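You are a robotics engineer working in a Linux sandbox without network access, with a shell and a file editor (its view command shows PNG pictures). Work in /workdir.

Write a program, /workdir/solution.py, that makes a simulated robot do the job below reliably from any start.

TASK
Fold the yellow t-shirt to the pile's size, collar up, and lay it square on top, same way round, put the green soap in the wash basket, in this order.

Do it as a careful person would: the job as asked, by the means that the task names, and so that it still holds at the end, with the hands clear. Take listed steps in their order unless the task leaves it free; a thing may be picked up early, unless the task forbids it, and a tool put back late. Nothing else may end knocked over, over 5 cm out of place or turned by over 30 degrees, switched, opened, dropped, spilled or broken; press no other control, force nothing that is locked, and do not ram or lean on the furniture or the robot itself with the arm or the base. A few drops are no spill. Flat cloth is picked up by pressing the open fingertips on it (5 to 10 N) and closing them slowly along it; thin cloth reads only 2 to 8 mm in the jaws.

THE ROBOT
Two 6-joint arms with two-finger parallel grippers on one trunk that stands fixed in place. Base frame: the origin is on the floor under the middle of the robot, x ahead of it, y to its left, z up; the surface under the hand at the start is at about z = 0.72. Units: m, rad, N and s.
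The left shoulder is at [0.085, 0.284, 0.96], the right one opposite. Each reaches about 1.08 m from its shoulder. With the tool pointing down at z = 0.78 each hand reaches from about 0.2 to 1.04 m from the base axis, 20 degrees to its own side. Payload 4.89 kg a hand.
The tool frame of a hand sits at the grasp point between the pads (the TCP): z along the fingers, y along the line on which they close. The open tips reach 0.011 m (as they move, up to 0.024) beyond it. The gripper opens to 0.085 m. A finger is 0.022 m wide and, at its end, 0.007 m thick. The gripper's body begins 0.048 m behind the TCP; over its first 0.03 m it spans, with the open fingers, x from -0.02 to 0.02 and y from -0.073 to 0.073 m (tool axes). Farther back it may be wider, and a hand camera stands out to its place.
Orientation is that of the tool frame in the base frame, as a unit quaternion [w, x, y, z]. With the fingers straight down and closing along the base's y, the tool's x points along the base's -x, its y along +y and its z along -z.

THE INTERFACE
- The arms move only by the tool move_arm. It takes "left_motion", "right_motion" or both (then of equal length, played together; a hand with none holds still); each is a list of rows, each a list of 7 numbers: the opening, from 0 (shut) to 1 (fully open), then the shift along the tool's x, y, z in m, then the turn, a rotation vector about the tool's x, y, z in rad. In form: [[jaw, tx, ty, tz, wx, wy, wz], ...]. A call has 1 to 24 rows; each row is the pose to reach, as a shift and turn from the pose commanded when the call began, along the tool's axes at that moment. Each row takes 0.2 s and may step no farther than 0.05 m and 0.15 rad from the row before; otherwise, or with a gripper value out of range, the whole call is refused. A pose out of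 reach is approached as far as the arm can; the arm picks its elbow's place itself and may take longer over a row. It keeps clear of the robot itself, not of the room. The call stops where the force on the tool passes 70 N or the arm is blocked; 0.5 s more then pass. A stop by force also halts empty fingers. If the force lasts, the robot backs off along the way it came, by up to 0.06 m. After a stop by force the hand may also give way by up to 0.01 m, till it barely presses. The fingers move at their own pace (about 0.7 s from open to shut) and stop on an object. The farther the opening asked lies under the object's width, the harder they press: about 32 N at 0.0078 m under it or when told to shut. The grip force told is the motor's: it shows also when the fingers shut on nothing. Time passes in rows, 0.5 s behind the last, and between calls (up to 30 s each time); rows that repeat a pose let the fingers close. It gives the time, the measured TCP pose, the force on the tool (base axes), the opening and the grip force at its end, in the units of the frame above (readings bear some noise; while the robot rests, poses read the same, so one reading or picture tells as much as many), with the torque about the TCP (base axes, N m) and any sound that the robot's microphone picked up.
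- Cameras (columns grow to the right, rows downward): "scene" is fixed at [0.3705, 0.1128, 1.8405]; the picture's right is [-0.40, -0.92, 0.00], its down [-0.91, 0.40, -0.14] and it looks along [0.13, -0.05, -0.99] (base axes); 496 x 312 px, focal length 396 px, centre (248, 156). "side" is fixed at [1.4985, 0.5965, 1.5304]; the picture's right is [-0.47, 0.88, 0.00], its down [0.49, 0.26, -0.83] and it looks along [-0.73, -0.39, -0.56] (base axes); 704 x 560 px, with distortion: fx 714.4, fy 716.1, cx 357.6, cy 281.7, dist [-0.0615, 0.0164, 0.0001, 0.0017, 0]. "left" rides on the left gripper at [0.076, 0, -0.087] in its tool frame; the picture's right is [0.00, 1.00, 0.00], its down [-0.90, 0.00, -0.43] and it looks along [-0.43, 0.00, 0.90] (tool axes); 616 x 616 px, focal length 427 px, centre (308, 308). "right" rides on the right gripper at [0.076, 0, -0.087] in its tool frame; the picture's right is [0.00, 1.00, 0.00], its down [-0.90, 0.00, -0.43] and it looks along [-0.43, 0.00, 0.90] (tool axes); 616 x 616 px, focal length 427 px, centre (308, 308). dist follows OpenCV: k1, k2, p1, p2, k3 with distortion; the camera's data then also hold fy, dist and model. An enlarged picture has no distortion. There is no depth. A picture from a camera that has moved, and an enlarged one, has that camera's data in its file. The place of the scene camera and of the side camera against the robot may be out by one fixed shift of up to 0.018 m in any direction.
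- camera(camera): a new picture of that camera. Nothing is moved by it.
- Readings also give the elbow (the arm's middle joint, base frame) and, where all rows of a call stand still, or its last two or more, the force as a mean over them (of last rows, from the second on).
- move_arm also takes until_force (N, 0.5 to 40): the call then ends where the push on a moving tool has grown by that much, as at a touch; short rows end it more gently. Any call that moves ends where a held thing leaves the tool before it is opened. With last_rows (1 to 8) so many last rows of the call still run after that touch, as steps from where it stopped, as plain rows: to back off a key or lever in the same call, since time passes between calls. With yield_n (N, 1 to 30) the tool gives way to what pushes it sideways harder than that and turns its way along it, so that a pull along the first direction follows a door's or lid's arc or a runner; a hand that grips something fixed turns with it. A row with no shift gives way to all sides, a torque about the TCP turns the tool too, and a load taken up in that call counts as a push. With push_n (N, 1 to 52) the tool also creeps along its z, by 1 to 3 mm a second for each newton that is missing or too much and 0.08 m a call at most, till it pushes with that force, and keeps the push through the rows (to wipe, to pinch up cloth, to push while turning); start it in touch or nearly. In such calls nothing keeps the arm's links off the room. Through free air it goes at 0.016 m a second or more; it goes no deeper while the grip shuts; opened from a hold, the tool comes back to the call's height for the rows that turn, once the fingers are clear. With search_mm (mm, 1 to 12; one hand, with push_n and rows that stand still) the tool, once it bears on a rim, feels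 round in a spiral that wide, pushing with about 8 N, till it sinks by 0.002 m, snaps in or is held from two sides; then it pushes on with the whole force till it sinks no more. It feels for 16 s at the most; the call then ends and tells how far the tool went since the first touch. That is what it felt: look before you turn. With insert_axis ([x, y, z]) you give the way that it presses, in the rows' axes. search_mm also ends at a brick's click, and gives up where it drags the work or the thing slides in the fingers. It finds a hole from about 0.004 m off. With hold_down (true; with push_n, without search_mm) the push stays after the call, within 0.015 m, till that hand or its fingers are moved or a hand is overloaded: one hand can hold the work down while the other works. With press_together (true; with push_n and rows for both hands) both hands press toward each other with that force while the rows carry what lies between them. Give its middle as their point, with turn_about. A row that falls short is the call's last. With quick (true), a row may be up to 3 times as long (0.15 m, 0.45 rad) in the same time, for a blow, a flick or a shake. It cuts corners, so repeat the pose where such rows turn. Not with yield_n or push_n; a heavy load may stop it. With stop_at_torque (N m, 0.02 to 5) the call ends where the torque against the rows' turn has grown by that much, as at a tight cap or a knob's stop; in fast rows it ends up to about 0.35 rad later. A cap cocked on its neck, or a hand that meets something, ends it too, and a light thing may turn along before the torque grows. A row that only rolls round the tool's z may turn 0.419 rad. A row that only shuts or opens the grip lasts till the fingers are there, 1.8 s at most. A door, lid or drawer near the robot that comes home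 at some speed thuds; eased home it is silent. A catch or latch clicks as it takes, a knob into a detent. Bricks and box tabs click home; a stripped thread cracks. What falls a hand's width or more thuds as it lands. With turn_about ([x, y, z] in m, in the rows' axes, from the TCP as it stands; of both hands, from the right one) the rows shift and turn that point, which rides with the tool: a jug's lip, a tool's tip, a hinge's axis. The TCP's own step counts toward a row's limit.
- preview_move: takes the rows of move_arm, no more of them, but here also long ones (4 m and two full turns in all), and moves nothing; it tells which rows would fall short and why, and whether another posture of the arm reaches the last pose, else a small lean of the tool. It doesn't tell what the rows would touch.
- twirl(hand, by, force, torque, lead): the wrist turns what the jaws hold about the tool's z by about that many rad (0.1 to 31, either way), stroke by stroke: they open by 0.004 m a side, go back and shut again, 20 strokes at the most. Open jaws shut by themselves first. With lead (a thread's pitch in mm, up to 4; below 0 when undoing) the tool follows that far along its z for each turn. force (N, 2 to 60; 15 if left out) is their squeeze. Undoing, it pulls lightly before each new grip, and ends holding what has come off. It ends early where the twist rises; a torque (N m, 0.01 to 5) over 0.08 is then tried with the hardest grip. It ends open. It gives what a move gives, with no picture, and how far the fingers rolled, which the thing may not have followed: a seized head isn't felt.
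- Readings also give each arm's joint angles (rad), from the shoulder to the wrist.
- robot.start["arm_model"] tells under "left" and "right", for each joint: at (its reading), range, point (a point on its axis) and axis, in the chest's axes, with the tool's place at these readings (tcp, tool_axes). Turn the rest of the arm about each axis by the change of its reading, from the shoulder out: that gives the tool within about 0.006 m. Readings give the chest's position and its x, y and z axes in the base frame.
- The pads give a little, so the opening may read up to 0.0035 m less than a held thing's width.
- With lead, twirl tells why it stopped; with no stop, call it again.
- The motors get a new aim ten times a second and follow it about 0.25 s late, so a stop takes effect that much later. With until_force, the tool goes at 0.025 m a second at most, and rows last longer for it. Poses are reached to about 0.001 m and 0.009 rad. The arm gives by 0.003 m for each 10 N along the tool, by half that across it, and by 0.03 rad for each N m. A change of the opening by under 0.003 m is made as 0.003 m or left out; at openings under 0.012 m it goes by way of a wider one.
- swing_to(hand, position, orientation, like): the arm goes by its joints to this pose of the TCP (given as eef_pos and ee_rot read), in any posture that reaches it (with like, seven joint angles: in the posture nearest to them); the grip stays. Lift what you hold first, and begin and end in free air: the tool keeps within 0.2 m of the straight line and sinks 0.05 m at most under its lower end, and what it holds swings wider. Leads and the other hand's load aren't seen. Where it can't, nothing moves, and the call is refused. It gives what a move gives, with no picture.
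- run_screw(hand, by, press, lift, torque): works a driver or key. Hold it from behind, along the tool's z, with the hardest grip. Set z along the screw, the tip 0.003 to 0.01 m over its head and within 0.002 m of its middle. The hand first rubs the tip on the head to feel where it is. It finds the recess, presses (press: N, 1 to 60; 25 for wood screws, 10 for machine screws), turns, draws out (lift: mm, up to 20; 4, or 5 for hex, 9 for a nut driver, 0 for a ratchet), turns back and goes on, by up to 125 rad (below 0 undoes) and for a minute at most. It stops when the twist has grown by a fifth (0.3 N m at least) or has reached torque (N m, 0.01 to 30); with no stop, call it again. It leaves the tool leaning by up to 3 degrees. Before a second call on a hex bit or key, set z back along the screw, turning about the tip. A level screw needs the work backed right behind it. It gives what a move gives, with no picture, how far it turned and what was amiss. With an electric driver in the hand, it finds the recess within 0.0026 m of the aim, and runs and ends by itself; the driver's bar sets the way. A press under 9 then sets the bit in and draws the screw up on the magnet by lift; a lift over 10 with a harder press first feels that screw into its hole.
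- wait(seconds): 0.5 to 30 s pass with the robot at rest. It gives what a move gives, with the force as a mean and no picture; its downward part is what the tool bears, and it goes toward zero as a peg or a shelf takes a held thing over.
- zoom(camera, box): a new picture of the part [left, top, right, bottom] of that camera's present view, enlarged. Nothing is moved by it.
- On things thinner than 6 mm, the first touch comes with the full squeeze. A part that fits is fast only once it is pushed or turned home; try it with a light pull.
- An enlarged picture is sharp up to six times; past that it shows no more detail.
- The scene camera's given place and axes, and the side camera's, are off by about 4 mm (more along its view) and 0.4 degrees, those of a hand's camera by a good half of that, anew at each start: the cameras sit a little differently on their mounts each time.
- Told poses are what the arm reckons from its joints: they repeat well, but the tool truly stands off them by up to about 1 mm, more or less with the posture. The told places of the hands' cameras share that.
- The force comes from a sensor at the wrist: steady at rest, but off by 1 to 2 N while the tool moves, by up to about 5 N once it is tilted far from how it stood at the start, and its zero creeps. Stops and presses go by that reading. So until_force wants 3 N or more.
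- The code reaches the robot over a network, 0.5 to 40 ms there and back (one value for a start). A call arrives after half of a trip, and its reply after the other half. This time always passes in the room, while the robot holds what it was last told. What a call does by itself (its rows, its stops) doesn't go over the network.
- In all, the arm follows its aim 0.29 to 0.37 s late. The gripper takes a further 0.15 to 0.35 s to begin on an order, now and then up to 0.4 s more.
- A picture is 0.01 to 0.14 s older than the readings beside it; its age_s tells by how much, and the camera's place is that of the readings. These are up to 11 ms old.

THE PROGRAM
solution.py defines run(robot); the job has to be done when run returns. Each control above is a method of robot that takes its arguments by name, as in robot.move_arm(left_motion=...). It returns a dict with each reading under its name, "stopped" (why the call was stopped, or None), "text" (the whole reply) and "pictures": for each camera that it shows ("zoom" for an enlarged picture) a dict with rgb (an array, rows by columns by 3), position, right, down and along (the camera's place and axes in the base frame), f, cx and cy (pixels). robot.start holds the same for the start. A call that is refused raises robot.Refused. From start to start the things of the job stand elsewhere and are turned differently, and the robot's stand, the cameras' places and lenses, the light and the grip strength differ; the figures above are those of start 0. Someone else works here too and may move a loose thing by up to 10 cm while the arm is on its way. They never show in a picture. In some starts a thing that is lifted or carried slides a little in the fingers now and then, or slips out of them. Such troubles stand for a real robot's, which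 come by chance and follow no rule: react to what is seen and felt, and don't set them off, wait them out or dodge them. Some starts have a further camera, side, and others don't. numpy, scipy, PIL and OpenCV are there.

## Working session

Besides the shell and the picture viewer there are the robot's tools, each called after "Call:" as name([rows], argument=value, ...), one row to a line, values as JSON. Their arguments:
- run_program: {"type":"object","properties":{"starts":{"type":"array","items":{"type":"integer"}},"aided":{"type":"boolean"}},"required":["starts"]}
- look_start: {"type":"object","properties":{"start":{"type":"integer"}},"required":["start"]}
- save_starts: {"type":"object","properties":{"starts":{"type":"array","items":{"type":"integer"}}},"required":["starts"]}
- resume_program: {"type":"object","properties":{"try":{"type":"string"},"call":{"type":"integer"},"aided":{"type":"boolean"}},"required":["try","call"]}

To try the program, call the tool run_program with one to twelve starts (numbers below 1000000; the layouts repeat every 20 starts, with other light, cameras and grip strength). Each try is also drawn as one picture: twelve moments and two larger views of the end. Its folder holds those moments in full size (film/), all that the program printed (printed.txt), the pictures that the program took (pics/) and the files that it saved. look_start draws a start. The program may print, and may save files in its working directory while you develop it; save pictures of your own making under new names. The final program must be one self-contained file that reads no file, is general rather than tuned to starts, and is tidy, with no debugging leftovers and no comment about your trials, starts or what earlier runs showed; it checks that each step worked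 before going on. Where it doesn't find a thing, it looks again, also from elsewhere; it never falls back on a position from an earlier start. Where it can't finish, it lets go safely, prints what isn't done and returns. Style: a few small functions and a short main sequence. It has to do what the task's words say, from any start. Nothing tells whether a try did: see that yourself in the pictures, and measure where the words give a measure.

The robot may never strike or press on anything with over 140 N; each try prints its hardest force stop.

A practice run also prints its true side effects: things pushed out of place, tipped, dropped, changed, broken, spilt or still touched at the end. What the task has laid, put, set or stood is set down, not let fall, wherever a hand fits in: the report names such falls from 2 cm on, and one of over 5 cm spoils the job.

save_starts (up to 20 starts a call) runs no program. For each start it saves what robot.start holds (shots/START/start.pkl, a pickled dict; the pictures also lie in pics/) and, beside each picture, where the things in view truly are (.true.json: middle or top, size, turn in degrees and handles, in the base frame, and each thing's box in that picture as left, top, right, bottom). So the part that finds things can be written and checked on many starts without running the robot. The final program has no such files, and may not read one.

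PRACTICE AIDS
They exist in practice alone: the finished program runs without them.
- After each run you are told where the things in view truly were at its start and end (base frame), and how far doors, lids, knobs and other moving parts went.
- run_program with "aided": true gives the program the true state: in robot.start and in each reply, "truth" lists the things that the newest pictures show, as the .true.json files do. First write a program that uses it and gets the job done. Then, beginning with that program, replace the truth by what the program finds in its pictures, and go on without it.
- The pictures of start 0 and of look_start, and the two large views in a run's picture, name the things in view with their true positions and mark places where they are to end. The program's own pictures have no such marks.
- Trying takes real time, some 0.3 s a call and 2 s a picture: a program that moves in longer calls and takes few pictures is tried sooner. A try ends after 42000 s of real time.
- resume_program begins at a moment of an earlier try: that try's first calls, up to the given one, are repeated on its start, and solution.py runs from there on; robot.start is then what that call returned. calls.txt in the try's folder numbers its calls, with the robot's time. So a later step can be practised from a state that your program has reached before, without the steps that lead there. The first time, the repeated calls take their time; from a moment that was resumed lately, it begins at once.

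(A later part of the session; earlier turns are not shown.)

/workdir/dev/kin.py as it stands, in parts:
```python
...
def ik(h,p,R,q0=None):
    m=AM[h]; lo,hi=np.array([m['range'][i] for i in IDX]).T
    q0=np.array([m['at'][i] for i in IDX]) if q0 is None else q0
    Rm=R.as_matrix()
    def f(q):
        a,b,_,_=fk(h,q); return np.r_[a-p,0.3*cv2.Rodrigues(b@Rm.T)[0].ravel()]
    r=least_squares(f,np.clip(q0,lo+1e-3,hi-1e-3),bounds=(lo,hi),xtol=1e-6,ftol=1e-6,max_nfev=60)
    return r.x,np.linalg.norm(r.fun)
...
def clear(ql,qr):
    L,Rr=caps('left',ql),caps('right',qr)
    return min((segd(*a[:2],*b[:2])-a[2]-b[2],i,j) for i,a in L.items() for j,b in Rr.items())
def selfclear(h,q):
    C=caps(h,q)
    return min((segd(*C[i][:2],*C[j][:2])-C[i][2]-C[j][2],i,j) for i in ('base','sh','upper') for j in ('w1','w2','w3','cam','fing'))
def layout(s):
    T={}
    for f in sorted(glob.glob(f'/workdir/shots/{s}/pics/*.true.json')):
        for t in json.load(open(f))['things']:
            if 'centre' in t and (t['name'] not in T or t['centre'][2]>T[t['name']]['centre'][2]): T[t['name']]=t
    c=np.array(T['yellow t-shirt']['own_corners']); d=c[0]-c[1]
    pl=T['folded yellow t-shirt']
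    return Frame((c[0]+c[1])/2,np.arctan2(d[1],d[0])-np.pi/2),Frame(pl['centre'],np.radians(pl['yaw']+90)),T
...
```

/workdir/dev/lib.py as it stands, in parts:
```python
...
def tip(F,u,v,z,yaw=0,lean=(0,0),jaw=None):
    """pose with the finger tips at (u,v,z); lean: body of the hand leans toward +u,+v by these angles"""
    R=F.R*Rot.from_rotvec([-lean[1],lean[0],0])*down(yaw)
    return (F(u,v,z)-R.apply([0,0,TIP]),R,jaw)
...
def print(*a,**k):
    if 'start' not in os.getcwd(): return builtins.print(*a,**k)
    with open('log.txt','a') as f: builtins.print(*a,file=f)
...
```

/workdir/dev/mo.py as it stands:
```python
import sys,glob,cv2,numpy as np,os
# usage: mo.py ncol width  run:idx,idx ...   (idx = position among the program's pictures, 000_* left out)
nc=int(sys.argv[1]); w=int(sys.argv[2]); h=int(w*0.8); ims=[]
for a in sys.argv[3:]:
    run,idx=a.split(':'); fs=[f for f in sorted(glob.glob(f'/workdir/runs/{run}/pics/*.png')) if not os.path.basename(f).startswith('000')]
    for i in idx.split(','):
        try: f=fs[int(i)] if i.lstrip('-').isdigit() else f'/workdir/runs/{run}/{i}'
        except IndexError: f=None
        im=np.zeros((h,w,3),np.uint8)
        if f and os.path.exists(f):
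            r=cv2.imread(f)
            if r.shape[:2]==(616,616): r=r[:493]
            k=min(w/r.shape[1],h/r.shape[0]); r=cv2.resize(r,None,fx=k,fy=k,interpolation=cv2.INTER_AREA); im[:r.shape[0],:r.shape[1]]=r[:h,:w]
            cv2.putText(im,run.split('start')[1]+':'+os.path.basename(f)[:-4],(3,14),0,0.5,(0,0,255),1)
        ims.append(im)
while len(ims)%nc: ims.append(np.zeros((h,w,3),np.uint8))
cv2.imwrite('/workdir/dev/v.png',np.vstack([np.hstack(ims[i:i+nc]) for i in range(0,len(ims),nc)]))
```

View /workdir/dev/v1.png

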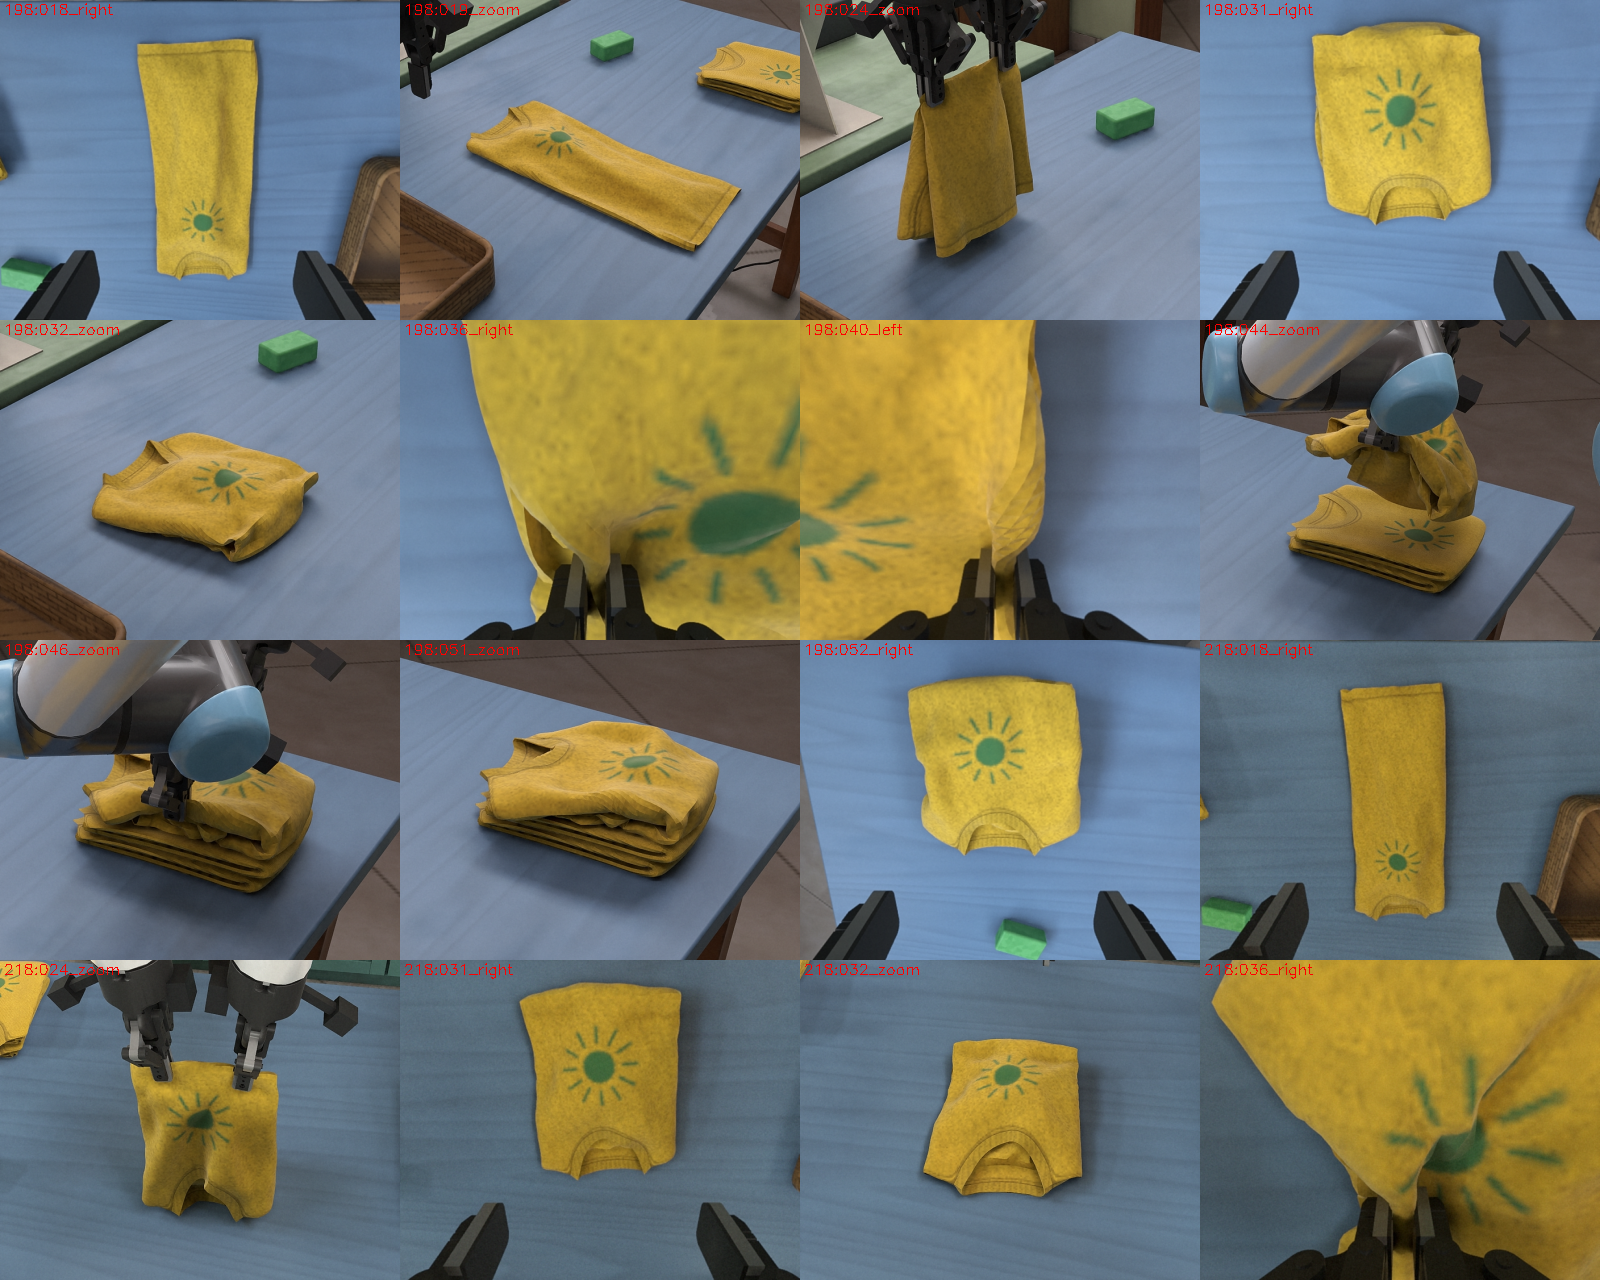

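View /workdir/dev/v.png

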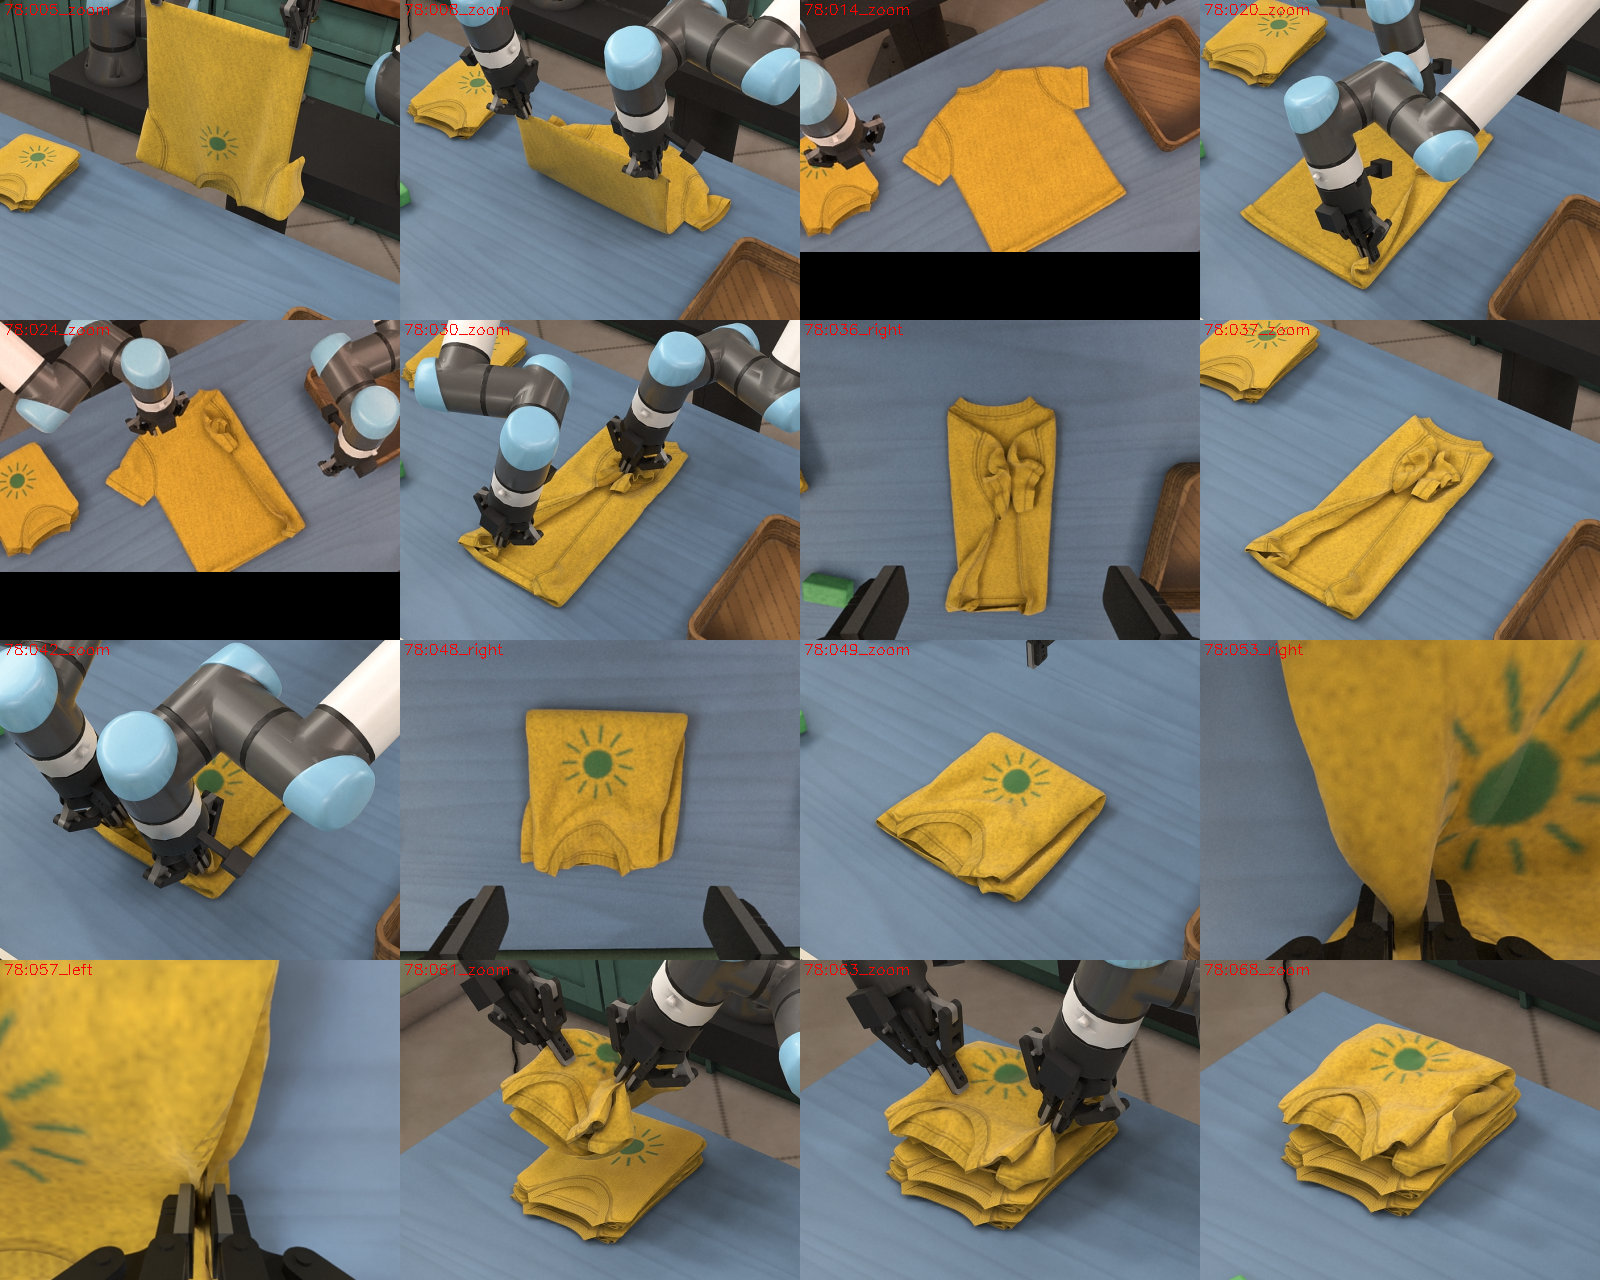

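```bash
cd /workdir; for n in 18 38 58 78 98 118 138 158 178 198 218 238; do echo "== $n"; grep -B1 -E '^pinch' runs/006_start$n/log.txt | grep -v '^--' | head -6 | python -c "
import sys,re
L=[l for l in sys.stdin]
for a,b in zip(L[::2],L[1::2]):
    try:
        f=lambda l:(float(re.search(r't=([\d.]+)',l).group(1)),[(eval(p)[2],eval(F)[2],float(o),g) for p,F,o,g in re.findall(r'p=(\[.*?\]) F=(\[.*?\]) o=([\d.]+) g=(\d+)',l)])
        A,B=f(a),f(b); print(' dt %.1f'%(B[0]-A[0]),*['| z %.4f>%.4f F %.1f>%.1f o %.4f>%.4f g %s'%(x[0],y[0],x[1],y[1],x[2],y[2],y[3]) for x,y in zip(A[1],B[1])])
    except Exception as e: print(e)
"; done; head -20 runs/006_start178/calls.txt | cut -c1-300; ls runs/006_start178
```

```text
== 18
 dt 8.2 | z 0.7521>0.7464 F 0.7>8.1 o 0.0300>0.0048 g 8 | z 0.7523>0.7471 F 0.3>5.5 o 0.0304>0.0048 g 10
 dt 8.0 | z 0.7531>0.7461 F 0.7>6.2 o 0.0316>0.0036 g 5 | z 0.7534>0.7464 F 0.1>6.2 o 0.0304>0.0032 g 5
 dt 8.2 | z 0.7513>0.7462 F 0.7>7.0 o 0.0308>0.0032 g 11 | z 0.7515>0.7461 F 0.2>7.9 o 0.0308>0.0008 g 38
== 38
 dt 7.9 | z 0.7526>0.7463 F 0.3>6.8 o 0.0308>0.0016 g 2 | z 0.7524>0.7473 F -0.1>7.2 o 0.0308>0.0036 g 34
 dt 2.4 | z 0.8593>0.8379 F -0.1>0.6 o 0.0300>0.0000 g 27 | z 0.8576>0.8388 F -0.2>0.2 o 0.0312>0.0000 g 28
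 dt 2.5 | z 0.8380>0.8185 F 0.5>0.4 o 0.0308>0.0000 g 27 | z 0.8389>0.8223 F 0.0>0.3 o 0.0308>0.0000 g 27
== 58
 dt 7.8 | z 0.7523>0.7470 F 0.0>6.0 o 0.0313>0.0048 g 7 | z 0.7518>0.7464 F 0.3>7.5 o 0.0309>0.0048 g 8
 dt 5.1 | z 0.7519>0.7465 F 0.2>6.4 o 0.0316>0.0031 g 43 | z 0.7533>0.7458 F 0.0>6.1 o 0.0316>0.0017 g 43
 dt 4.2 | z 0.7522>0.7468 F 0.1>6.2 o 0.0313>0.0017 g 43 | z 0.7524>0.7461 F 0.0>7.6 o 0.0309>0.0017 g 43
== 78
 dt 8.4 | z 0.7522>0.7465 F -0.5>6.0 o 0.0308>0.0044 g 8 | z 0.7519>0.7469 F -0.1>7.3 o 0.0308>0.0040 g 34
 dt 8.0 | z 0.7515>0.7464 F 0.0>7.3 o 0.0312>0.0044 g 8 | z 0.7512>0.7466 F -0.1>7.1 o 0.0316>0.0032 g 5
 dt 8.0 | z 0.7509>0.7462 F -0.2>7.0 o 0.0304>0.0036 g 4 | z 0.7526>0.7465 F -0.2>7.1 o 0.0312>0.0016 g 34
== 98
 dt 3.7 | z 0.7524>0.7457 F 0.7>6.5 o 0.0304>0.0000 g 29 | z 0.7521>0.7458 F 0.3>6.9 o 0.0304>0.0016 g 36
 dt 4.7 | z 0.7511>0.7479 F 1.2>8.2 o 0.0300>0.0028 g 36 | z 0.7513>0.7432 F 0.3>7.4 o 0.0296>0.0000 g 26
== 118
 dt 7.2 | z 0.7521>0.7465 F -0.1>6.9 o 0.0312>0.0040 g 3 | z 0.7517>0.7462 F 0.1>6.3 o 0.0308>0.0040 g 3
 dt 4.4 | z 0.7523>0.7465 F -0.2>6.6 o 0.0316>0.0024 g 21 | z 0.7507>0.7462 F 0.1>7.7 o 0.0308>0.0048 g 22
 dt 8.7 | z 0.7515>0.7464 F 0.7>7.8 o 0.0308>0.0020 g 21 | z 0.7517>0.7470 F 0.5>7.6 o 0.0304>0.0044 g 3
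== 138
 dt 8.9 | z 0.7521>0.7470 F 0.4>6.3 o 0.0307>0.0047 g 8 | z 0.7522>0.7467 F -0.4>8.1 o 0.0305>0.0045 g 14
 dt 12.3 | z 0.7515>0.7463 F 0.5>6.3 o 0.0305>0.0027 g 45 | z 0.7503>0.7460 F 0.8>6.9 o 0.0312>0.0025 g 7
 dt 9.3 | z 0.7521>0.7464 F 0.6>6.6 o 0.0307>0.0027 g 5 | z 0.7525>0.7462 F 0.5>6.5 o 0.0300>0.0025 g 6
== 158
 dt 7.9 | z 0.7523>0.7462 F 0.3>5.4 o 0.0308>0.0017 g 24 | z 0.7526>0.7466 F 0.1>7.6 o 0.0308>0.0045 g 6
 dt 8.3 | z 0.7527>0.7460 F 0.2>6.7 o 0.0305>0.0025 g 25 | z 0.7503>0.7464 F 0.1>6.1 o 0.0319>0.0053 g 4
 dt 12.0 | z 0.7484>0.7459 F 0.4>6.1 o 0.0291>0.0031 g 3 | z 0.7525>0.7467 F 0.7>6.2 o 0.0300>0.0036 g 5
== 178
 dt 7.6 | z 0.7520>0.7464 F 0.6>6.5 o 0.0300>0.0000 g 33 | z 0.7519>0.7463 F 0.3>4.9 o 0.0308>0.0000 g 33
 dt 3.0 | z 0.7532>0.7440 F 0.5>7.1 o 0.0319>0.0000 g 33 | z 0.7512>0.7459 F 0.8>6.7 o 0.0300>0.0000 g 34
 dt 3.0 | z 0.7529>0.7464 F 0.9>6.9 o 0.0308>0.0000 g 33 | z 0.7521>0.7439 F 0.0>9.1 o 0.0308>0.0000 g 32
== 198
 dt 9.3 | z 0.7520>0.7467 F 0.7>8.6 o 0.0343>0.0041 g 10 | z 0.7520>0.7461 F 0.7>7.0 o 0.0340>0.0014 g 37
 dt 8.5 | z 0.7490>0.7468 F 0.6>7.0 o 0.0343>0.0024 g 37 | z 0.7524>0.7463 F 0.2>8.0 o 0.0337>0.0044 g 5
 dt 10.3 | z 0.7547>0.7466 F 0.1>9.1 o 0.0551>0.0037 g 37 | z 0.7553>0.7463 F 0.5>10.7 o 0.0547>0.0041 g 13
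== 218
 dt 7.5 | z 0.7518>0.7462 F 0.3>5.9 o 0.0340>0.0040 g 7 | z 0.7522>0.7462 F 0.2>7.2 o 0.0344>0.0016 g 5
 dt 8.5 | z 0.7531>0.7462 F 0.1>7.0 o 0.0340>0.0036 g 4 | z 0.7525>0.7463 F 0.3>7.9 o 0.0344>0.0036 g 9
 dt 12.3 | z 0.7557>0.7489 F 0.5>9.1 o 0.0600>0.0076 g 20 | z 0.7561>0.7471 F -0.2>10.9 o 0.0592>0.0052 g 7
== 238
 dt 8.2 | z 0.7517>0.7458 F 0.3>5.5 o 0.0345>0.0040 g 11 | z 0.7529>0.7454 F 1.1>7.4 o 0.0345>0.0008 g 1
 dt 8.2 | z 0.7504>0.7433 F 0.2>5.9 o 0.0335>0.0000 g 6 | z 0.7513>0.7455 F 1.1>6.9 o 0.0340>0.0040 g 12
 dt 10.1 | z 0.7552>0.7457 F 0.0>12.1 o 0.0707>0.0045 g 34 | z 0.7555>0.7476 F 1.1>9.3 o 0.0705>0.0053 g 35
1 3.7 s move_arm
2 11.3 s move_arm
3 14.7 s move_arm
4 14.7 s zoom
5 18.0 s move_arm
6 18.0 s zoom
7 20.4 s move_arm
8 21.9 s move_arm
9 24.5 s move_arm
10 29.0 s move_arm
11 29.0 s zoom
12 29.1 s camera
13 32.9 s move_arm
14 35.9 s move_arm
15 38.9 s move_arm
16 39.0 s zoom
17 40.2 s move_arm
18 42.8 s move_arm
19 42.8 s zoom
20 42.9 s camera
calls.txt
film
film.png
log.txt
pics
printed.txt
solution.py
```

```bash
cd /workdir; for n in 198 218 238 78; do echo "== $n"; grep -vE '^##' runs/006_start$n/log.txt | sed -E 's/p=\[[^]]*\] //g' | cut -c1-150; done
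```

```text
== 198
at w=25 t=3.9 | l F=[0.3, 0.4, 0.7] o=0.0343 g=0 | r F=[0.0, 0.0, 0.7] o=0.0340 g=0
pinched w=611 t=13.2 | l F=[-1.8, 0.7, 8.6] o=0.0041 g=10 | r F=[-0.7, -1.0, 7.0] o=0.0014 g=37
down w=869 t=18.1 | l F=[0.6, -0.3, 1.0] o=0.0037 g=9 | r F=[-0.6, -2.1, -0.2] o=0.0003 g=37
off w=943 t=22.5 | l F=[0.2, 0.0, 0.4] o=0.0343 g=0 | r F=[-0.1, 0.2, -0.1] o=0.0337 g=0
at w=979 t=26.2 | l F=[0.2, 0.1, 0.6] o=0.0343 g=0 | r F=[0.0, 0.2, 0.2] o=0.0337 g=0
pinched w=1455 t=34.7 | l F=[-0.1, -0.3, 7.0] o=0.0024 g=37 | r F=[0.5, -0.4, 8.0] o=0.0044 g=5
down w=1665 t=39.2 | l F=[0.5, 0.5, -0.4] o=0.0024 g=37 | r F=[0.5, 2.7, 0.6] o=0.0041 g=4
off w=1786 t=43.5 | l F=[0.3, -0.3, -0.4] o=0.0343 g=0 | r F=[0.0, 0.3, -0.1] o=0.0343 g=0
look w=1798 t=46.0 | l F=[0.1, 0.4, 0.1] o=0.0343 g=0 | r F=[-0.2, 0.6, -0.1] o=0.0847 g=0
at w=1862 t=51.0 | l F=[0.5, -0.1, 0.1] o=0.0551 g=0 | r F=[0.1, 0.0, 0.5] o=0.0547 g=0
pinched w=2434 t=61.3 | l F=[1.2, -1.1, 9.1] o=0.0037 g=37 | r F=[0.1, 0.6, 10.7] o=0.0041 g=13
top w=2610 t=64.7 | l F=[-0.5, 0.1, -0.3] o=0.0031 g=36 | r F=[-0.2, 0.1, -0.6] o=0.0041 g=13
down w=2756 t=67.6 | l F=[0.9, 0.3, -0.1] o=0.0031 g=37 | r F=[1.2, 0.6, -0.3] o=0.0041 g=12
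off w=2870 t=71.0 | l F=[0.2, 0.0, 0.3] o=0.0343 g=0 | r F=[0.0, 0.2, -0.4] o=0.0340 g=0
look w=2884 t=74.2 | l F=[0.0, 0.0, 0.4] o=0.0343 g=0 | r F=[-0.2, -0.3, -0.6] o=0.0853 g=0
at w=2916 t=76.6 | l F=[0.8, 0.1, 0.6] o=0.0547 g=0 | r F=[0.1, 0.0, 0.4] o=0.0551 g=0
pinched w=3651 t=86.7 | l F=[0.8, -0.1, 0.9] o=0.0547 g=0 | r F=[0.6, 0.9, 10.1] o=0.0075 g=16
at w=3820 t=89.3 | l F=[0.5, -0.3, 0.7] o=0.0547 g=0 | r F=[0.9, 2.7, 0.1] o=0.0068 g=13
pinched w=4486 t=98.8 | l F=[-0.2, -4.9, 10.7] o=0.0085 g=17 | r F=[1.1, 5.7, -0.2] o=0.0068 g=14
top w=4719 t=101.8 | l F=[0.8, -1.2, 0.2] o=0.0068 g=12 | r F=[1.0, 2.2, -0.8] o=0.0068 g=13
down w=5112 t=107.3 | l F=[0.7, -2.4, 0.9] o=0.0071 g=12 | r F=[0.6, 4.1, 0.6] o=0.0068 g=14
off w=5211 t=110.3 | l F=[0.5, -0.1, 0.2] o=0.0340 g=0 | r F=[0.5, 1.5, 0.1] o=0.0340 g=0
away w=5222 t=113.0 | l F=[-0.1, 0.0, 0.6] o=0.0853 g=0 | r F=[0.1, -0.3, 0.0] o=0.0853 g=0
== 218
at w=24 t=3.6 | l F=[0.3, 0.0, 0.3] o=0.0340 g=0 | r F=[0.0, 0.4, 0.2] o=0.0344 g=0
pinched w=506 t=11.1 | l F=[1.2, -0.5, 5.9] o=0.0040 g=7 | r F=[-0.5, -1.8, 7.2] o=0.0016 g=5
stopped: stopped in row 21 (right hand): the held thing left the tool; the commanded pose is now the measured one
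down w=723 t=16.0 | l F=[-1.2, 0.0, 0.0] o=0.0040 g=6 | r F=[-0.2, -1.3, 1.9] o=0.0004 g=0
off w=784 t=20.3 | l F=[0.1, -0.2, -0.3] o=0.0340 g=0 | r F=[-0.7, 0.0, 0.3] o=0.0344 g=0
at w=814 t=24.0 | l F=[0.1, -0.2, 0.1] o=0.0340 g=0 | r F=[0.3, 0.3, 0.3] o=0.0344 g=0
pinched w=1271 t=32.5 | l F=[-0.3, -0.8, 7.0] o=0.0036 g=4 | r F=[0.1, 0.0, 7.9] o=0.0036 g=9
down w=1491 t=37.1 | l F=[0.3, 0.9, 0.2] o=0.0020 g=37 | r F=[-0.3, 0.5, -0.1] o=0.0036 g=9
off w=1586 t=41.4 | l F=[0.5, -0.7, -0.1] o=0.0340 g=0 | r F=[0.2, 0.3, -0.2] o=0.0340 g=0
look w=1597 t=44.0 | l F=[0.0, -0.3, 0.1] o=0.0340 g=0 | r F=[-0.3, -0.2, -0.4] o=0.0852 g=0
at w=1636 t=48.1 | l F=[-0.1, -0.1, 0.5] o=0.0600 g=0 | r F=[-0.1, -0.2, -0.2] o=0.0592 g=0
pinched w=2536 t=60.4 | l F=[1.8, -0.8, 9.1] o=0.0076 g=20 | r F=[-0.6, 0.4, 10.9] o=0.0052 g=7
top w=2686 t=62.9 | l F=[-0.2, -1.2, -0.9] o=0.0076 g=20 | r F=[-0.2, 1.2, -0.9] o=0.0048 g=5
down w=2855 t=65.9 | l F=[1.0, 0.1, 0.0] o=0.0076 g=19 | r F=[-0.1, 0.3, 1.2] o=0.0048 g=5
off w=2976 t=69.3 | l F=[0.0, -0.4, -0.6] o=0.0344 g=0 | r F=[0.1, 0.6, -0.9] o=0.0336 g=0
look w=2988 t=72.4 | l F=[0.1, -0.1, -0.1] o=0.0344 g=0 | r F=[-0.3, -0.1, -0.4] o=0.0852 g=0
at w=3022 t=74.6 | l F=[0.1, -0.2, -0.3] o=0.0344 g=0 | r F=[0.1, 0.1, 0.3] o=0.0556 g=0
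pinched w=3871 t=85.2 | l F=[-0.2, -0.3, -0.1] o=0.0344 g=0 | r F=[0.6, 0.8, 10.2] o=0.0084 g=20
top w=4020 t=87.5 | l F=[0.0, 0.0, -0.3] o=0.0344 g=0 | r F=[-0.3, -0.3, -1.3] o=0.0080 g=18
down w=4387 t=93.9 | l F=[0.2, -0.5, -0.4] o=0.0344 g=0 | r F=[-0.3, 0.8, -0.2] o=0.0080 g=17
off w=4465 t=97.2 | l F=[0.5, -0.4, 0.0] o=0.0344 g=0 | r F=[-0.4, 0.0, -0.4] o=0.0552 g=0
away w=4472 t=98.9 | l F=[-0.1, -0.2, 0.0] o=0.0852 g=0 | r F=[-0.6, 0.0, -0.3] o=0.0852 g=0
== 238
at w=25 t=3.5 | l F=[0.0, 0.7, 0.3] o=0.0345 g=0 | r F=[-1.1, 0.0, 1.1] o=0.0345 g=0
pinched w=519 t=11.7 | l F=[0.2, -0.6, 5.5] o=0.0040 g=11 | r F=[-1.5, -0.9, 7.4] o=0.0008 g=1
down w=820 t=16.7 | l F=[-1.6, 0.0, 1.3] o=0.0035 g=10 | r F=[1.3, -0.6, 0.7] o=0.0005 g=0
off w=926 t=20.8 | l F=[-0.1, 0.5, -0.5] o=0.0335 g=0 | r F=[-0.5, 0.2, 0.4] o=0.0340 g=0
at w=960 t=24.4 | l F=[0.4, 0.2, 0.2] o=0.0335 g=0 | r F=[0.1, -0.1, 1.1] o=0.0340 g=0
pinched w=1447 t=32.6 | l F=[0.6, 1.2, 5.9] o=0.0000 g=6 | r F=[-0.8, 0.6, 6.9] o=0.0040 g=12
down w=1873 t=37.3 | l F=[1.2, 1.2, -1.3] o=0.0000 g=6 | r F=[-1.2, 1.1, 2.5] o=0.0035 g=10
off w=1947 t=41.5 | l F=[0.1, 0.3, -0.3] o=0.0340 g=0 | r F=[-0.7, 0.5, 0.6] o=0.0345 g=0
look w=1956 t=44.0 | l F=[0.2, 0.3, -0.5] o=0.0340 g=0 | r F=[-0.2, -0.1, 0.0] o=0.0853 g=0
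at w=1988 t=47.9 | l F=[0.4, 0.4, 0.0] o=0.0707 g=0 | r F=[-0.4, -0.9, 1.1] o=0.0705 g=0
pinched w=2544 t=58.0 | l F=[-2.2, 1.4, 12.1] o=0.0045 g=34 | r F=[-1.1, 0.7, 9.3] o=0.0053 g=35
top w=2693 t=60.4 | l F=[-0.4, 0.4, -0.1] o=0.0045 g=35 | r F=[-0.8, -0.1, 0.3] o=0.0047 g=35
down w=2873 t=63.3 | l F=[0.7, -0.7, 1.0] o=0.0040 g=35 | r F=[-0.7, 0.3, 0.6] o=0.0045 g=34
off w=2994 t=66.7 | l F=[-0.2, 0.1, -0.4] o=0.0340 g=0 | r F=[-0.8, 0.2, 0.8] o=0.0345 g=0
look w=3007 t=69.7 | l F=[0.2, 0.4, -0.4] o=0.0340 g=0 | r F=[-0.8, -0.7, 0.3] o=0.0853 g=0
at w=3039 t=72.0 | l F=[-0.8, 0.1, 0.4] o=0.0648 g=0 | r F=[-0.3, -0.2, 0.4] o=0.0653 g=0
pinched w=3548 t=78.9 | l F=[-0.8, -0.1, 0.3] o=0.0648 g=0 | r F=[0.1, 0.3, 10.7] o=0.0085 g=34
at w=3724 t=81.4 | l F=[0.4, 0.4, 0.1] o=0.0653 g=0 | r F=[-1.7, 0.4, 1.5] o=0.0075 g=32
pinched w=4664 t=92.6 | l F=[-0.8, -4.0, 10.3] o=0.0075 g=10 | r F=[-1.9, 4.0, 0.8] o=0.0075 g=32
top w=4902 t=95.5 | l F=[-1.2, -0.3, 0.8] o=0.0055 g=4 | r F=[-0.7, -0.1, 1.1] o=0.0075 g=32
down w=5314 t=101.6 | l F=[-0.3, -3.0, 1.2] o=0.0040 g=35 | r F=[-1.6, 3.2, 2.1] o=0.0075 g=32
off w=5441 t=104.7 | l F=[0.1, 0.0, 0.2] o=0.0340 g=0 | r F=[-1.2, 0.4, 0.1] o=0.0335 g=0
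away w=5451 t=107.5 | l F=[-0.1, 0.4, -0.6] o=0.0853 g=0 | r F=[0.5, -0.8, 0.0] o=0.0853 g=0
== 78
at w=29 t=3.7 | l F=[-0.3, 0.6, -0.5] o=0.0308 g=0 | r F=[-0.1, 0.1, -0.1] o=0.0308 g=0
pinched w=521 t=12.1 | l F=[-1.3, 1.1, 6.0] o=0.0044 g=8 | r F=[0.5, 0.0, 7.3] o=0.0040 g=34
top w=871 t=15.5 | l F=[-0.1, -0.5, -0.3] o=0.0044 g=8 | r F=[0.7, 0.4, -0.8] o=0.0036 g=34
down w=1485 t=21.6 | l F=[0.9, -0.4, -2.0] o=0.0044 g=7 | r F=[1.0, 0.5, -0.2] o=0.0036 g=33
off w=1592 t=24.6 | l F=[0.6, -0.1, -1.4] o=0.0252 g=0 | r F=[1.5, -0.4, -0.5] o=0.0256 g=0
at w=1634 t=32.1 | l F=[-0.3, 0.5, 0.0] o=0.0312 g=0 | r F=[0.5, 0.2, -0.1] o=0.0316 g=0
pinched w=2052 t=40.1 | l F=[-0.1, -0.5, 7.3] o=0.0044 g=8 | r F=[0.1, -0.4, 7.1] o=0.0032 g=5
down w=2287 t=44.0 | l F=[-0.5, -0.2, -0.2] o=0.0044 g=8 | r F=[1.1, 0.1, 0.7] o=0.0020 g=33
off w=2396 t=47.4 | l F=[-0.1, -0.7, -1.1] o=0.0304 g=0 | r F=[0.0, 0.1, -0.4] o=0.0312 g=0
at w=2448 t=52.0 | l F=[0.6, 0.5, -0.2] o=0.0304 g=0 | r F=[0.1, -0.1, -0.2] o=0.0312 g=0
pinched w=2884 t=60.0 | l F=[-0.1, 0.6, 7.0] o=0.0036 g=4 | r F=[0.1, 0.7, 7.1] o=0.0016 g=34
down w=3114 t=64.0 | l F=[0.7, -0.1, 1.3] o=0.0024 g=34 | r F=[0.3, -0.2, -0.2] o=0.0016 g=33
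off w=3258 t=67.9 | l F=[-0.6, -0.3, -0.3] o=0.0304 g=0 | r F=[0.3, -0.4, -1.0] o=0.0308 g=0
look w=3301 t=70.3 | l F=[-0.3, -0.3, -0.6] o=0.0332 g=0 | r F=[0.9, -0.5, -0.6] o=0.0853 g=0
at w=3341 t=74.1 | l F=[-0.2, 0.4, -0.4] o=0.0364 g=0 | r F=[0.2, 0.1, -0.2] o=0.0384 g=0
pinched w=4099 t=87.1 | l F=[2.3, -0.9, 9.4] o=0.0044 g=4 | r F=[2.4, 0.0, 8.8] o=0.0036 g=6
down w=4316 t=91.7 | l F=[0.4, 0.0, -1.1] o=0.0020 g=34 | r F=[1.2, -0.2, 0.4] o=0.0027 g=4
off w=4463 t=95.5 | l F=[0.7, 0.0, -0.3] o=0.0340 g=0 | r F=[0.7, -0.5, -0.1] o=0.0340 g=0
look w=4477 t=98.5 | l F=[-0.4, -0.5, -0.1] o=0.0340 g=0 | r F=[0.9, 0.0, -0.4] o=0.0853 g=0
at w=4501 t=100.9 | l F=[0.1, 0.5, -0.3] o=0.0652 g=0 | r F=[0.4, -0.3, 0.4] o=0.0652 g=0
pinched w=4877 t=106.1 | l F=[0.0, 0.7, -0.3] o=0.0652 g=0 | r F=[1.7, 0.5, 10.6] o=0.0108 g=34
at w=5096 t=108.7 | l F=[-0.4, 0.3, -0.4] o=0.0652 g=0 | r F=[0.5, -0.5, -0.8] o=0.0096 g=31
pinched w=5502 t=114.9 | l F=[-2.7, -7.6, 10.1] o=0.0072 g=30 | r F=[1.9, 6.3, -1.6] o=0.0096 g=30
top w=5637 t=117.8 | l F=[0.5, -0.2, -0.7] o=0.0060 g=25 | r F=[0.4, -0.3, -0.5] o=0.0096 g=31
down w=5927 t=124.1 | l F=[0.9, -7.1, 0.7] o=0.0060 g=26 | r F=[0.6, 6.8, -0.1] o=0.0096 g=31
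off w=6047 t=128.5 | l F=[0.3, -0.6, 0.1] o=0.0340 g=0 | r F=[0.7, 0.1, -0.5] o=0.0344 g=0
away w=6054 t=131.4 | l F=[-0.7, 0.2, -0.3] o=0.0853 g=0 | r F=[0.6, -0.5, -1.0] o=0.0848 g=0
```

```bash
cd /workdir; python dev/mo.py 4 400 006_start238:0,1,2,3,4,5,6,7 006_start218:6,7,8,9
```

```text
(no output)
```

View /workdir/dev/v.png

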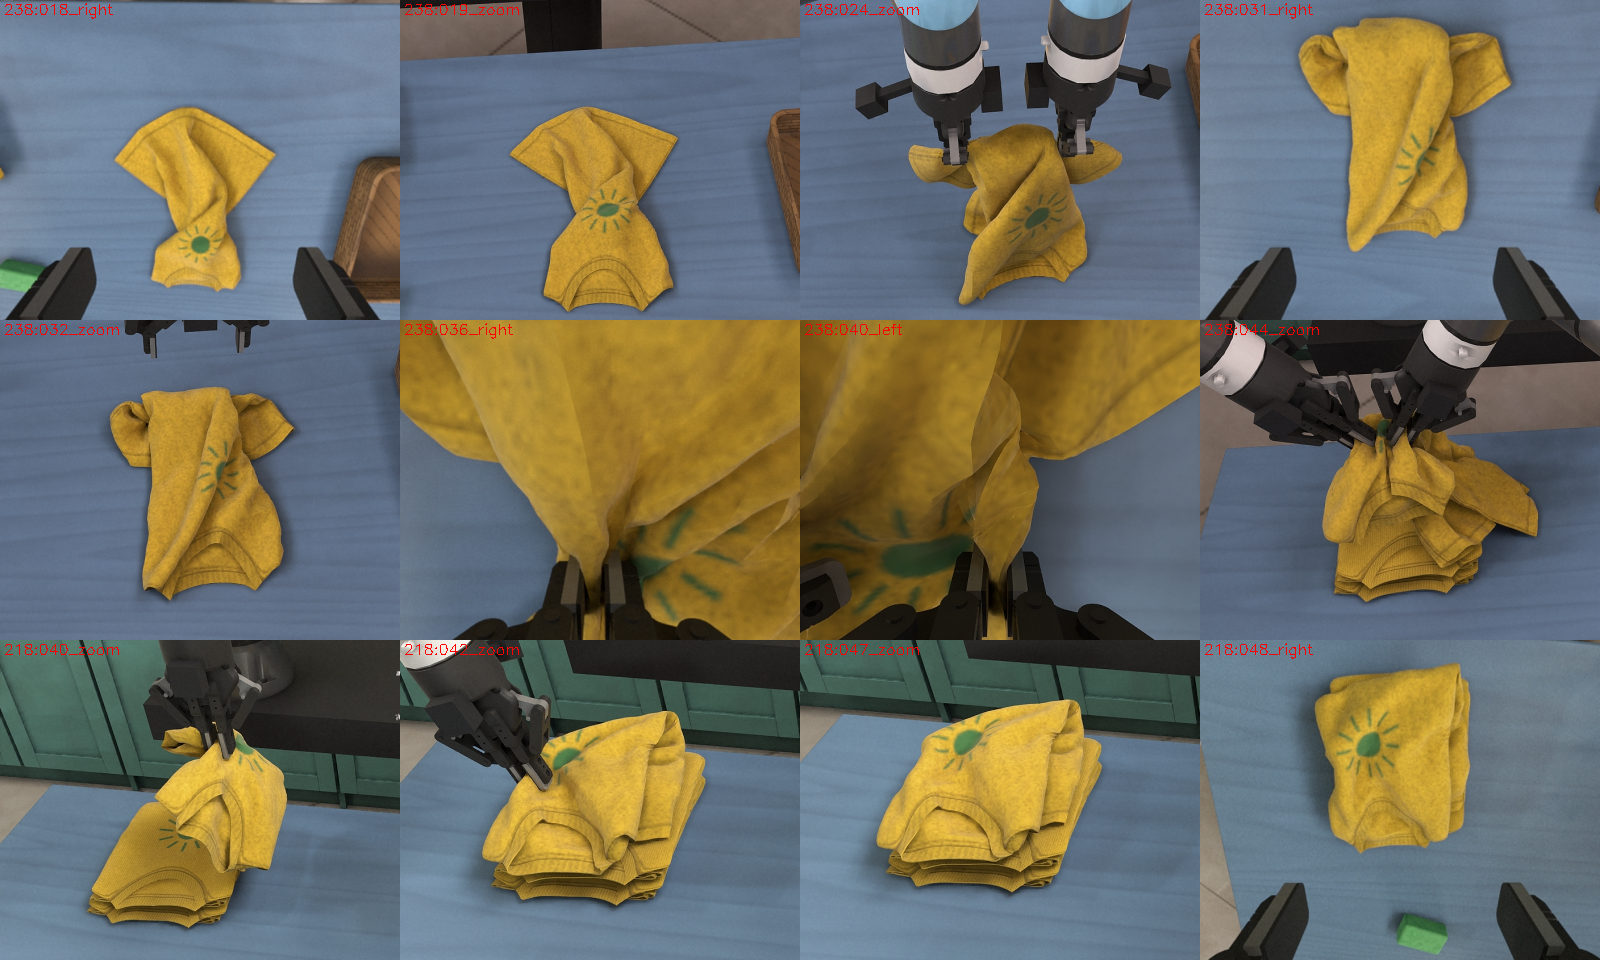

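```bash
cd /workdir; cat > dev/k3.py <<'E'
from kin import *
import itertools,sys
Q=np.pi/2
for s in map(int,sys.argv[1:]):
    F,G,T=layout(s); out=[]
    for (u,z) in ((0.12,0.25),(-0.095,0.06)):
        best={}
        for lu in (-0.5,0,0.4,0.8):
            res=[]
            for ll,lr in ((0.15,-0.15),(0.45,0.1),(0.8,0.3),(0.8,0.0)):
                ql,el=ik('left',*tip(G,u,0.055,z,-Q,(lu,ll))[:2]); qr,er=ik('right',*tip(G,u,-0.055,z,Q,(lu,lr))[:2])
                if max(el,er)<0.002: c=clear(ql,qr); res.append((min(c[0],selfclear('right',qr)[0]),ll,lr))
            best[lu]=max(res) if res else None
        out.append(' '.join('   ---    ' if v is None else '%4.0f(%.1f,%.1f)'%(v[0]*1e3,v[1],v[2]) for v in best.values()))
    print('%2d'%s,np.round(G.o[:2],2),'%3.0f'%np.degrees(G.yaw),' | '.join(out),flush=True)
E
cd dev; (python k3.py 0 1 2 3 4 5 6 7 8 9 > /tmp/a.txt &); python k3.py 10 11 12 13 14 15 16 17 18 19 > /tmp/b.txt; sleep 8; cat /tmp/a.txt /tmp/b.txt
```

```text
 0 [ 0.39 -0.33]  15  107(0.8,0.0)  111(0.8,0.0)  109(0.8,0.0)  102(0.8,0.0) |    ---       39(0.1,-0.1)  109(0.8,0.0)  102(0.8,0.0)
 1 [ 0.4  -0.42]  -9  107(0.8,0.0)  111(0.8,0.0)  109(0.8,0.0)    ---     |    ---       19(0.1,-0.1)  109(0.8,0.0)  102(0.8,0.0)
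 2 [ 0.46 -0.45] -23  107(0.8,0.0)    ---        ---        ---     |    ---       76(0.8,0.3)  109(0.8,0.0)  102(0.8,0.0)
 3 [ 0.5  -0.42] -23  107(0.8,0.0)    ---        ---        ---     |   28(0.8,0.3)  104(0.8,0.0)  109(0.8,0.0)  102(0.8,0.0)
 4 [ 0.41 -0.4 ]  -1  107(0.8,0.0)  111(0.8,0.0)  109(0.8,0.0)  102(0.8,0.0) |    ---       37(0.1,-0.1)  109(0.8,0.0)  102(0.8,0.0)
 5 [ 0.51 -0.46]  -1  107(0.8,0.0)  111(0.8,0.0)    ---        ---     |   -1(0.1,-0.1)  111(0.8,0.0)  109(0.8,0.0)  102(0.8,0.0)
 6 [ 0.57 -0.5 ]   9  107(0.8,0.0)  111(0.8,0.0)    ---        ---     |   65(0.8,0.3)  111(0.8,0.0)  109(0.8,0.0)  102(0.8,0.0)
 7 [ 0.33 -0.49]  10   66(0.8,0.3)  111(0.8,0.0)  109(0.8,0.0)  102(0.8,0.0) |    ---      -27(0.8,0.0)   35(0.8,0.3)   92(0.8,0.0)
 8 [ 0.43 -0.4 ]  -5  107(0.8,0.0)  111(0.8,0.0)  109(0.8,0.0)    ---     |    ---       54(0.1,-0.1)  109(0.8,0.0)  102(0.8,0.0)
 9 [ 0.53 -0.34]   8  107(0.8,0.0)  111(0.8,0.0)  109(0.8,0.0)  102(0.8,0.0) |   32(0.8,0.3)  111(0.8,0.0)  109(0.8,0.0)  102(0.8,0.0)
10 [ 0.49 -0.41] -11  107(0.8,0.0)  111(0.8,0.0)    ---        ---     |    ---      103(0.8,0.0)  109(0.8,0.0)  102(0.8,0.0)
11 [ 0.48 -0.45]   8  107(0.8,0.0)  111(0.8,0.0)  109(0.8,0.0)  102(0.8,0.0) |  -45(0.1,-0.1)  111(0.8,0.0)  109(0.8,0.0)  102(0.8,0.0)
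12 [ 0.5  -0.37]  25  107(0.8,0.0)  111(0.8,0.0)  109(0.8,0.0)  102(0.8,0.0) |    1(0.8,0.0)  111(0.8,0.0)  109(0.8,0.0)  102(0.8,0.0)
13 [ 0.5  -0.44]   1  107(0.8,0.0)  111(0.8,0.0)  109(0.8,0.0)    ---     |   -7(0.1,-0.1)  111(0.8,0.0)  109(0.8,0.0)  102(0.8,0.0)
14 [ 0.51 -0.35]  10  107(0.8,0.0)  111(0.8,0.0)  109(0.8,0.0)  102(0.8,0.0) |   13(0.1,-0.1)  111(0.8,0.0)  109(0.8,0.0)  102(0.8,0.0)
15 [ 0.46 -0.42]   8  107(0.8,0.0)  111(0.8,0.0)  109(0.8,0.0)  102(0.8,0.0) |    ---       96(0.8,0.0)  109(0.8,0.0)  102(0.8,0.0)
16 [ 0.5  -0.42]   3  107(0.8,0.0)  111(0.8,0.0)  109(0.8,0.0)    ---     |    ---      111(0.8,0.0)  109(0.8,0.0)  102(0.8,0.0)
17 [ 0.48 -0.5 ]  22  107(0.8,0.0)  111(0.8,0.0)  109(0.8,0.0)  102(0.8,0.0) |  -83(0.8,0.3)   45(0.8,0.3)  109(0.8,0.0)  102(0.8,0.0)
18 [ 0.45 -0.38]   5  107(0.8,0.0)  111(0.8,0.0)  109(0.8,0.0)  102(0.8,0.0) |    ---       73(0.8,0.0)  109(0.8,0.0)  102(0.8,0.0)
19 [ 0.5  -0.44]  -1  107(0.8,0.0)  111(0.8,0.0)  109(0.8,0.0)    ---     |    ---      111(0.8,0.0)  109(0.8,0.0)  102(0.8,0.0)
```

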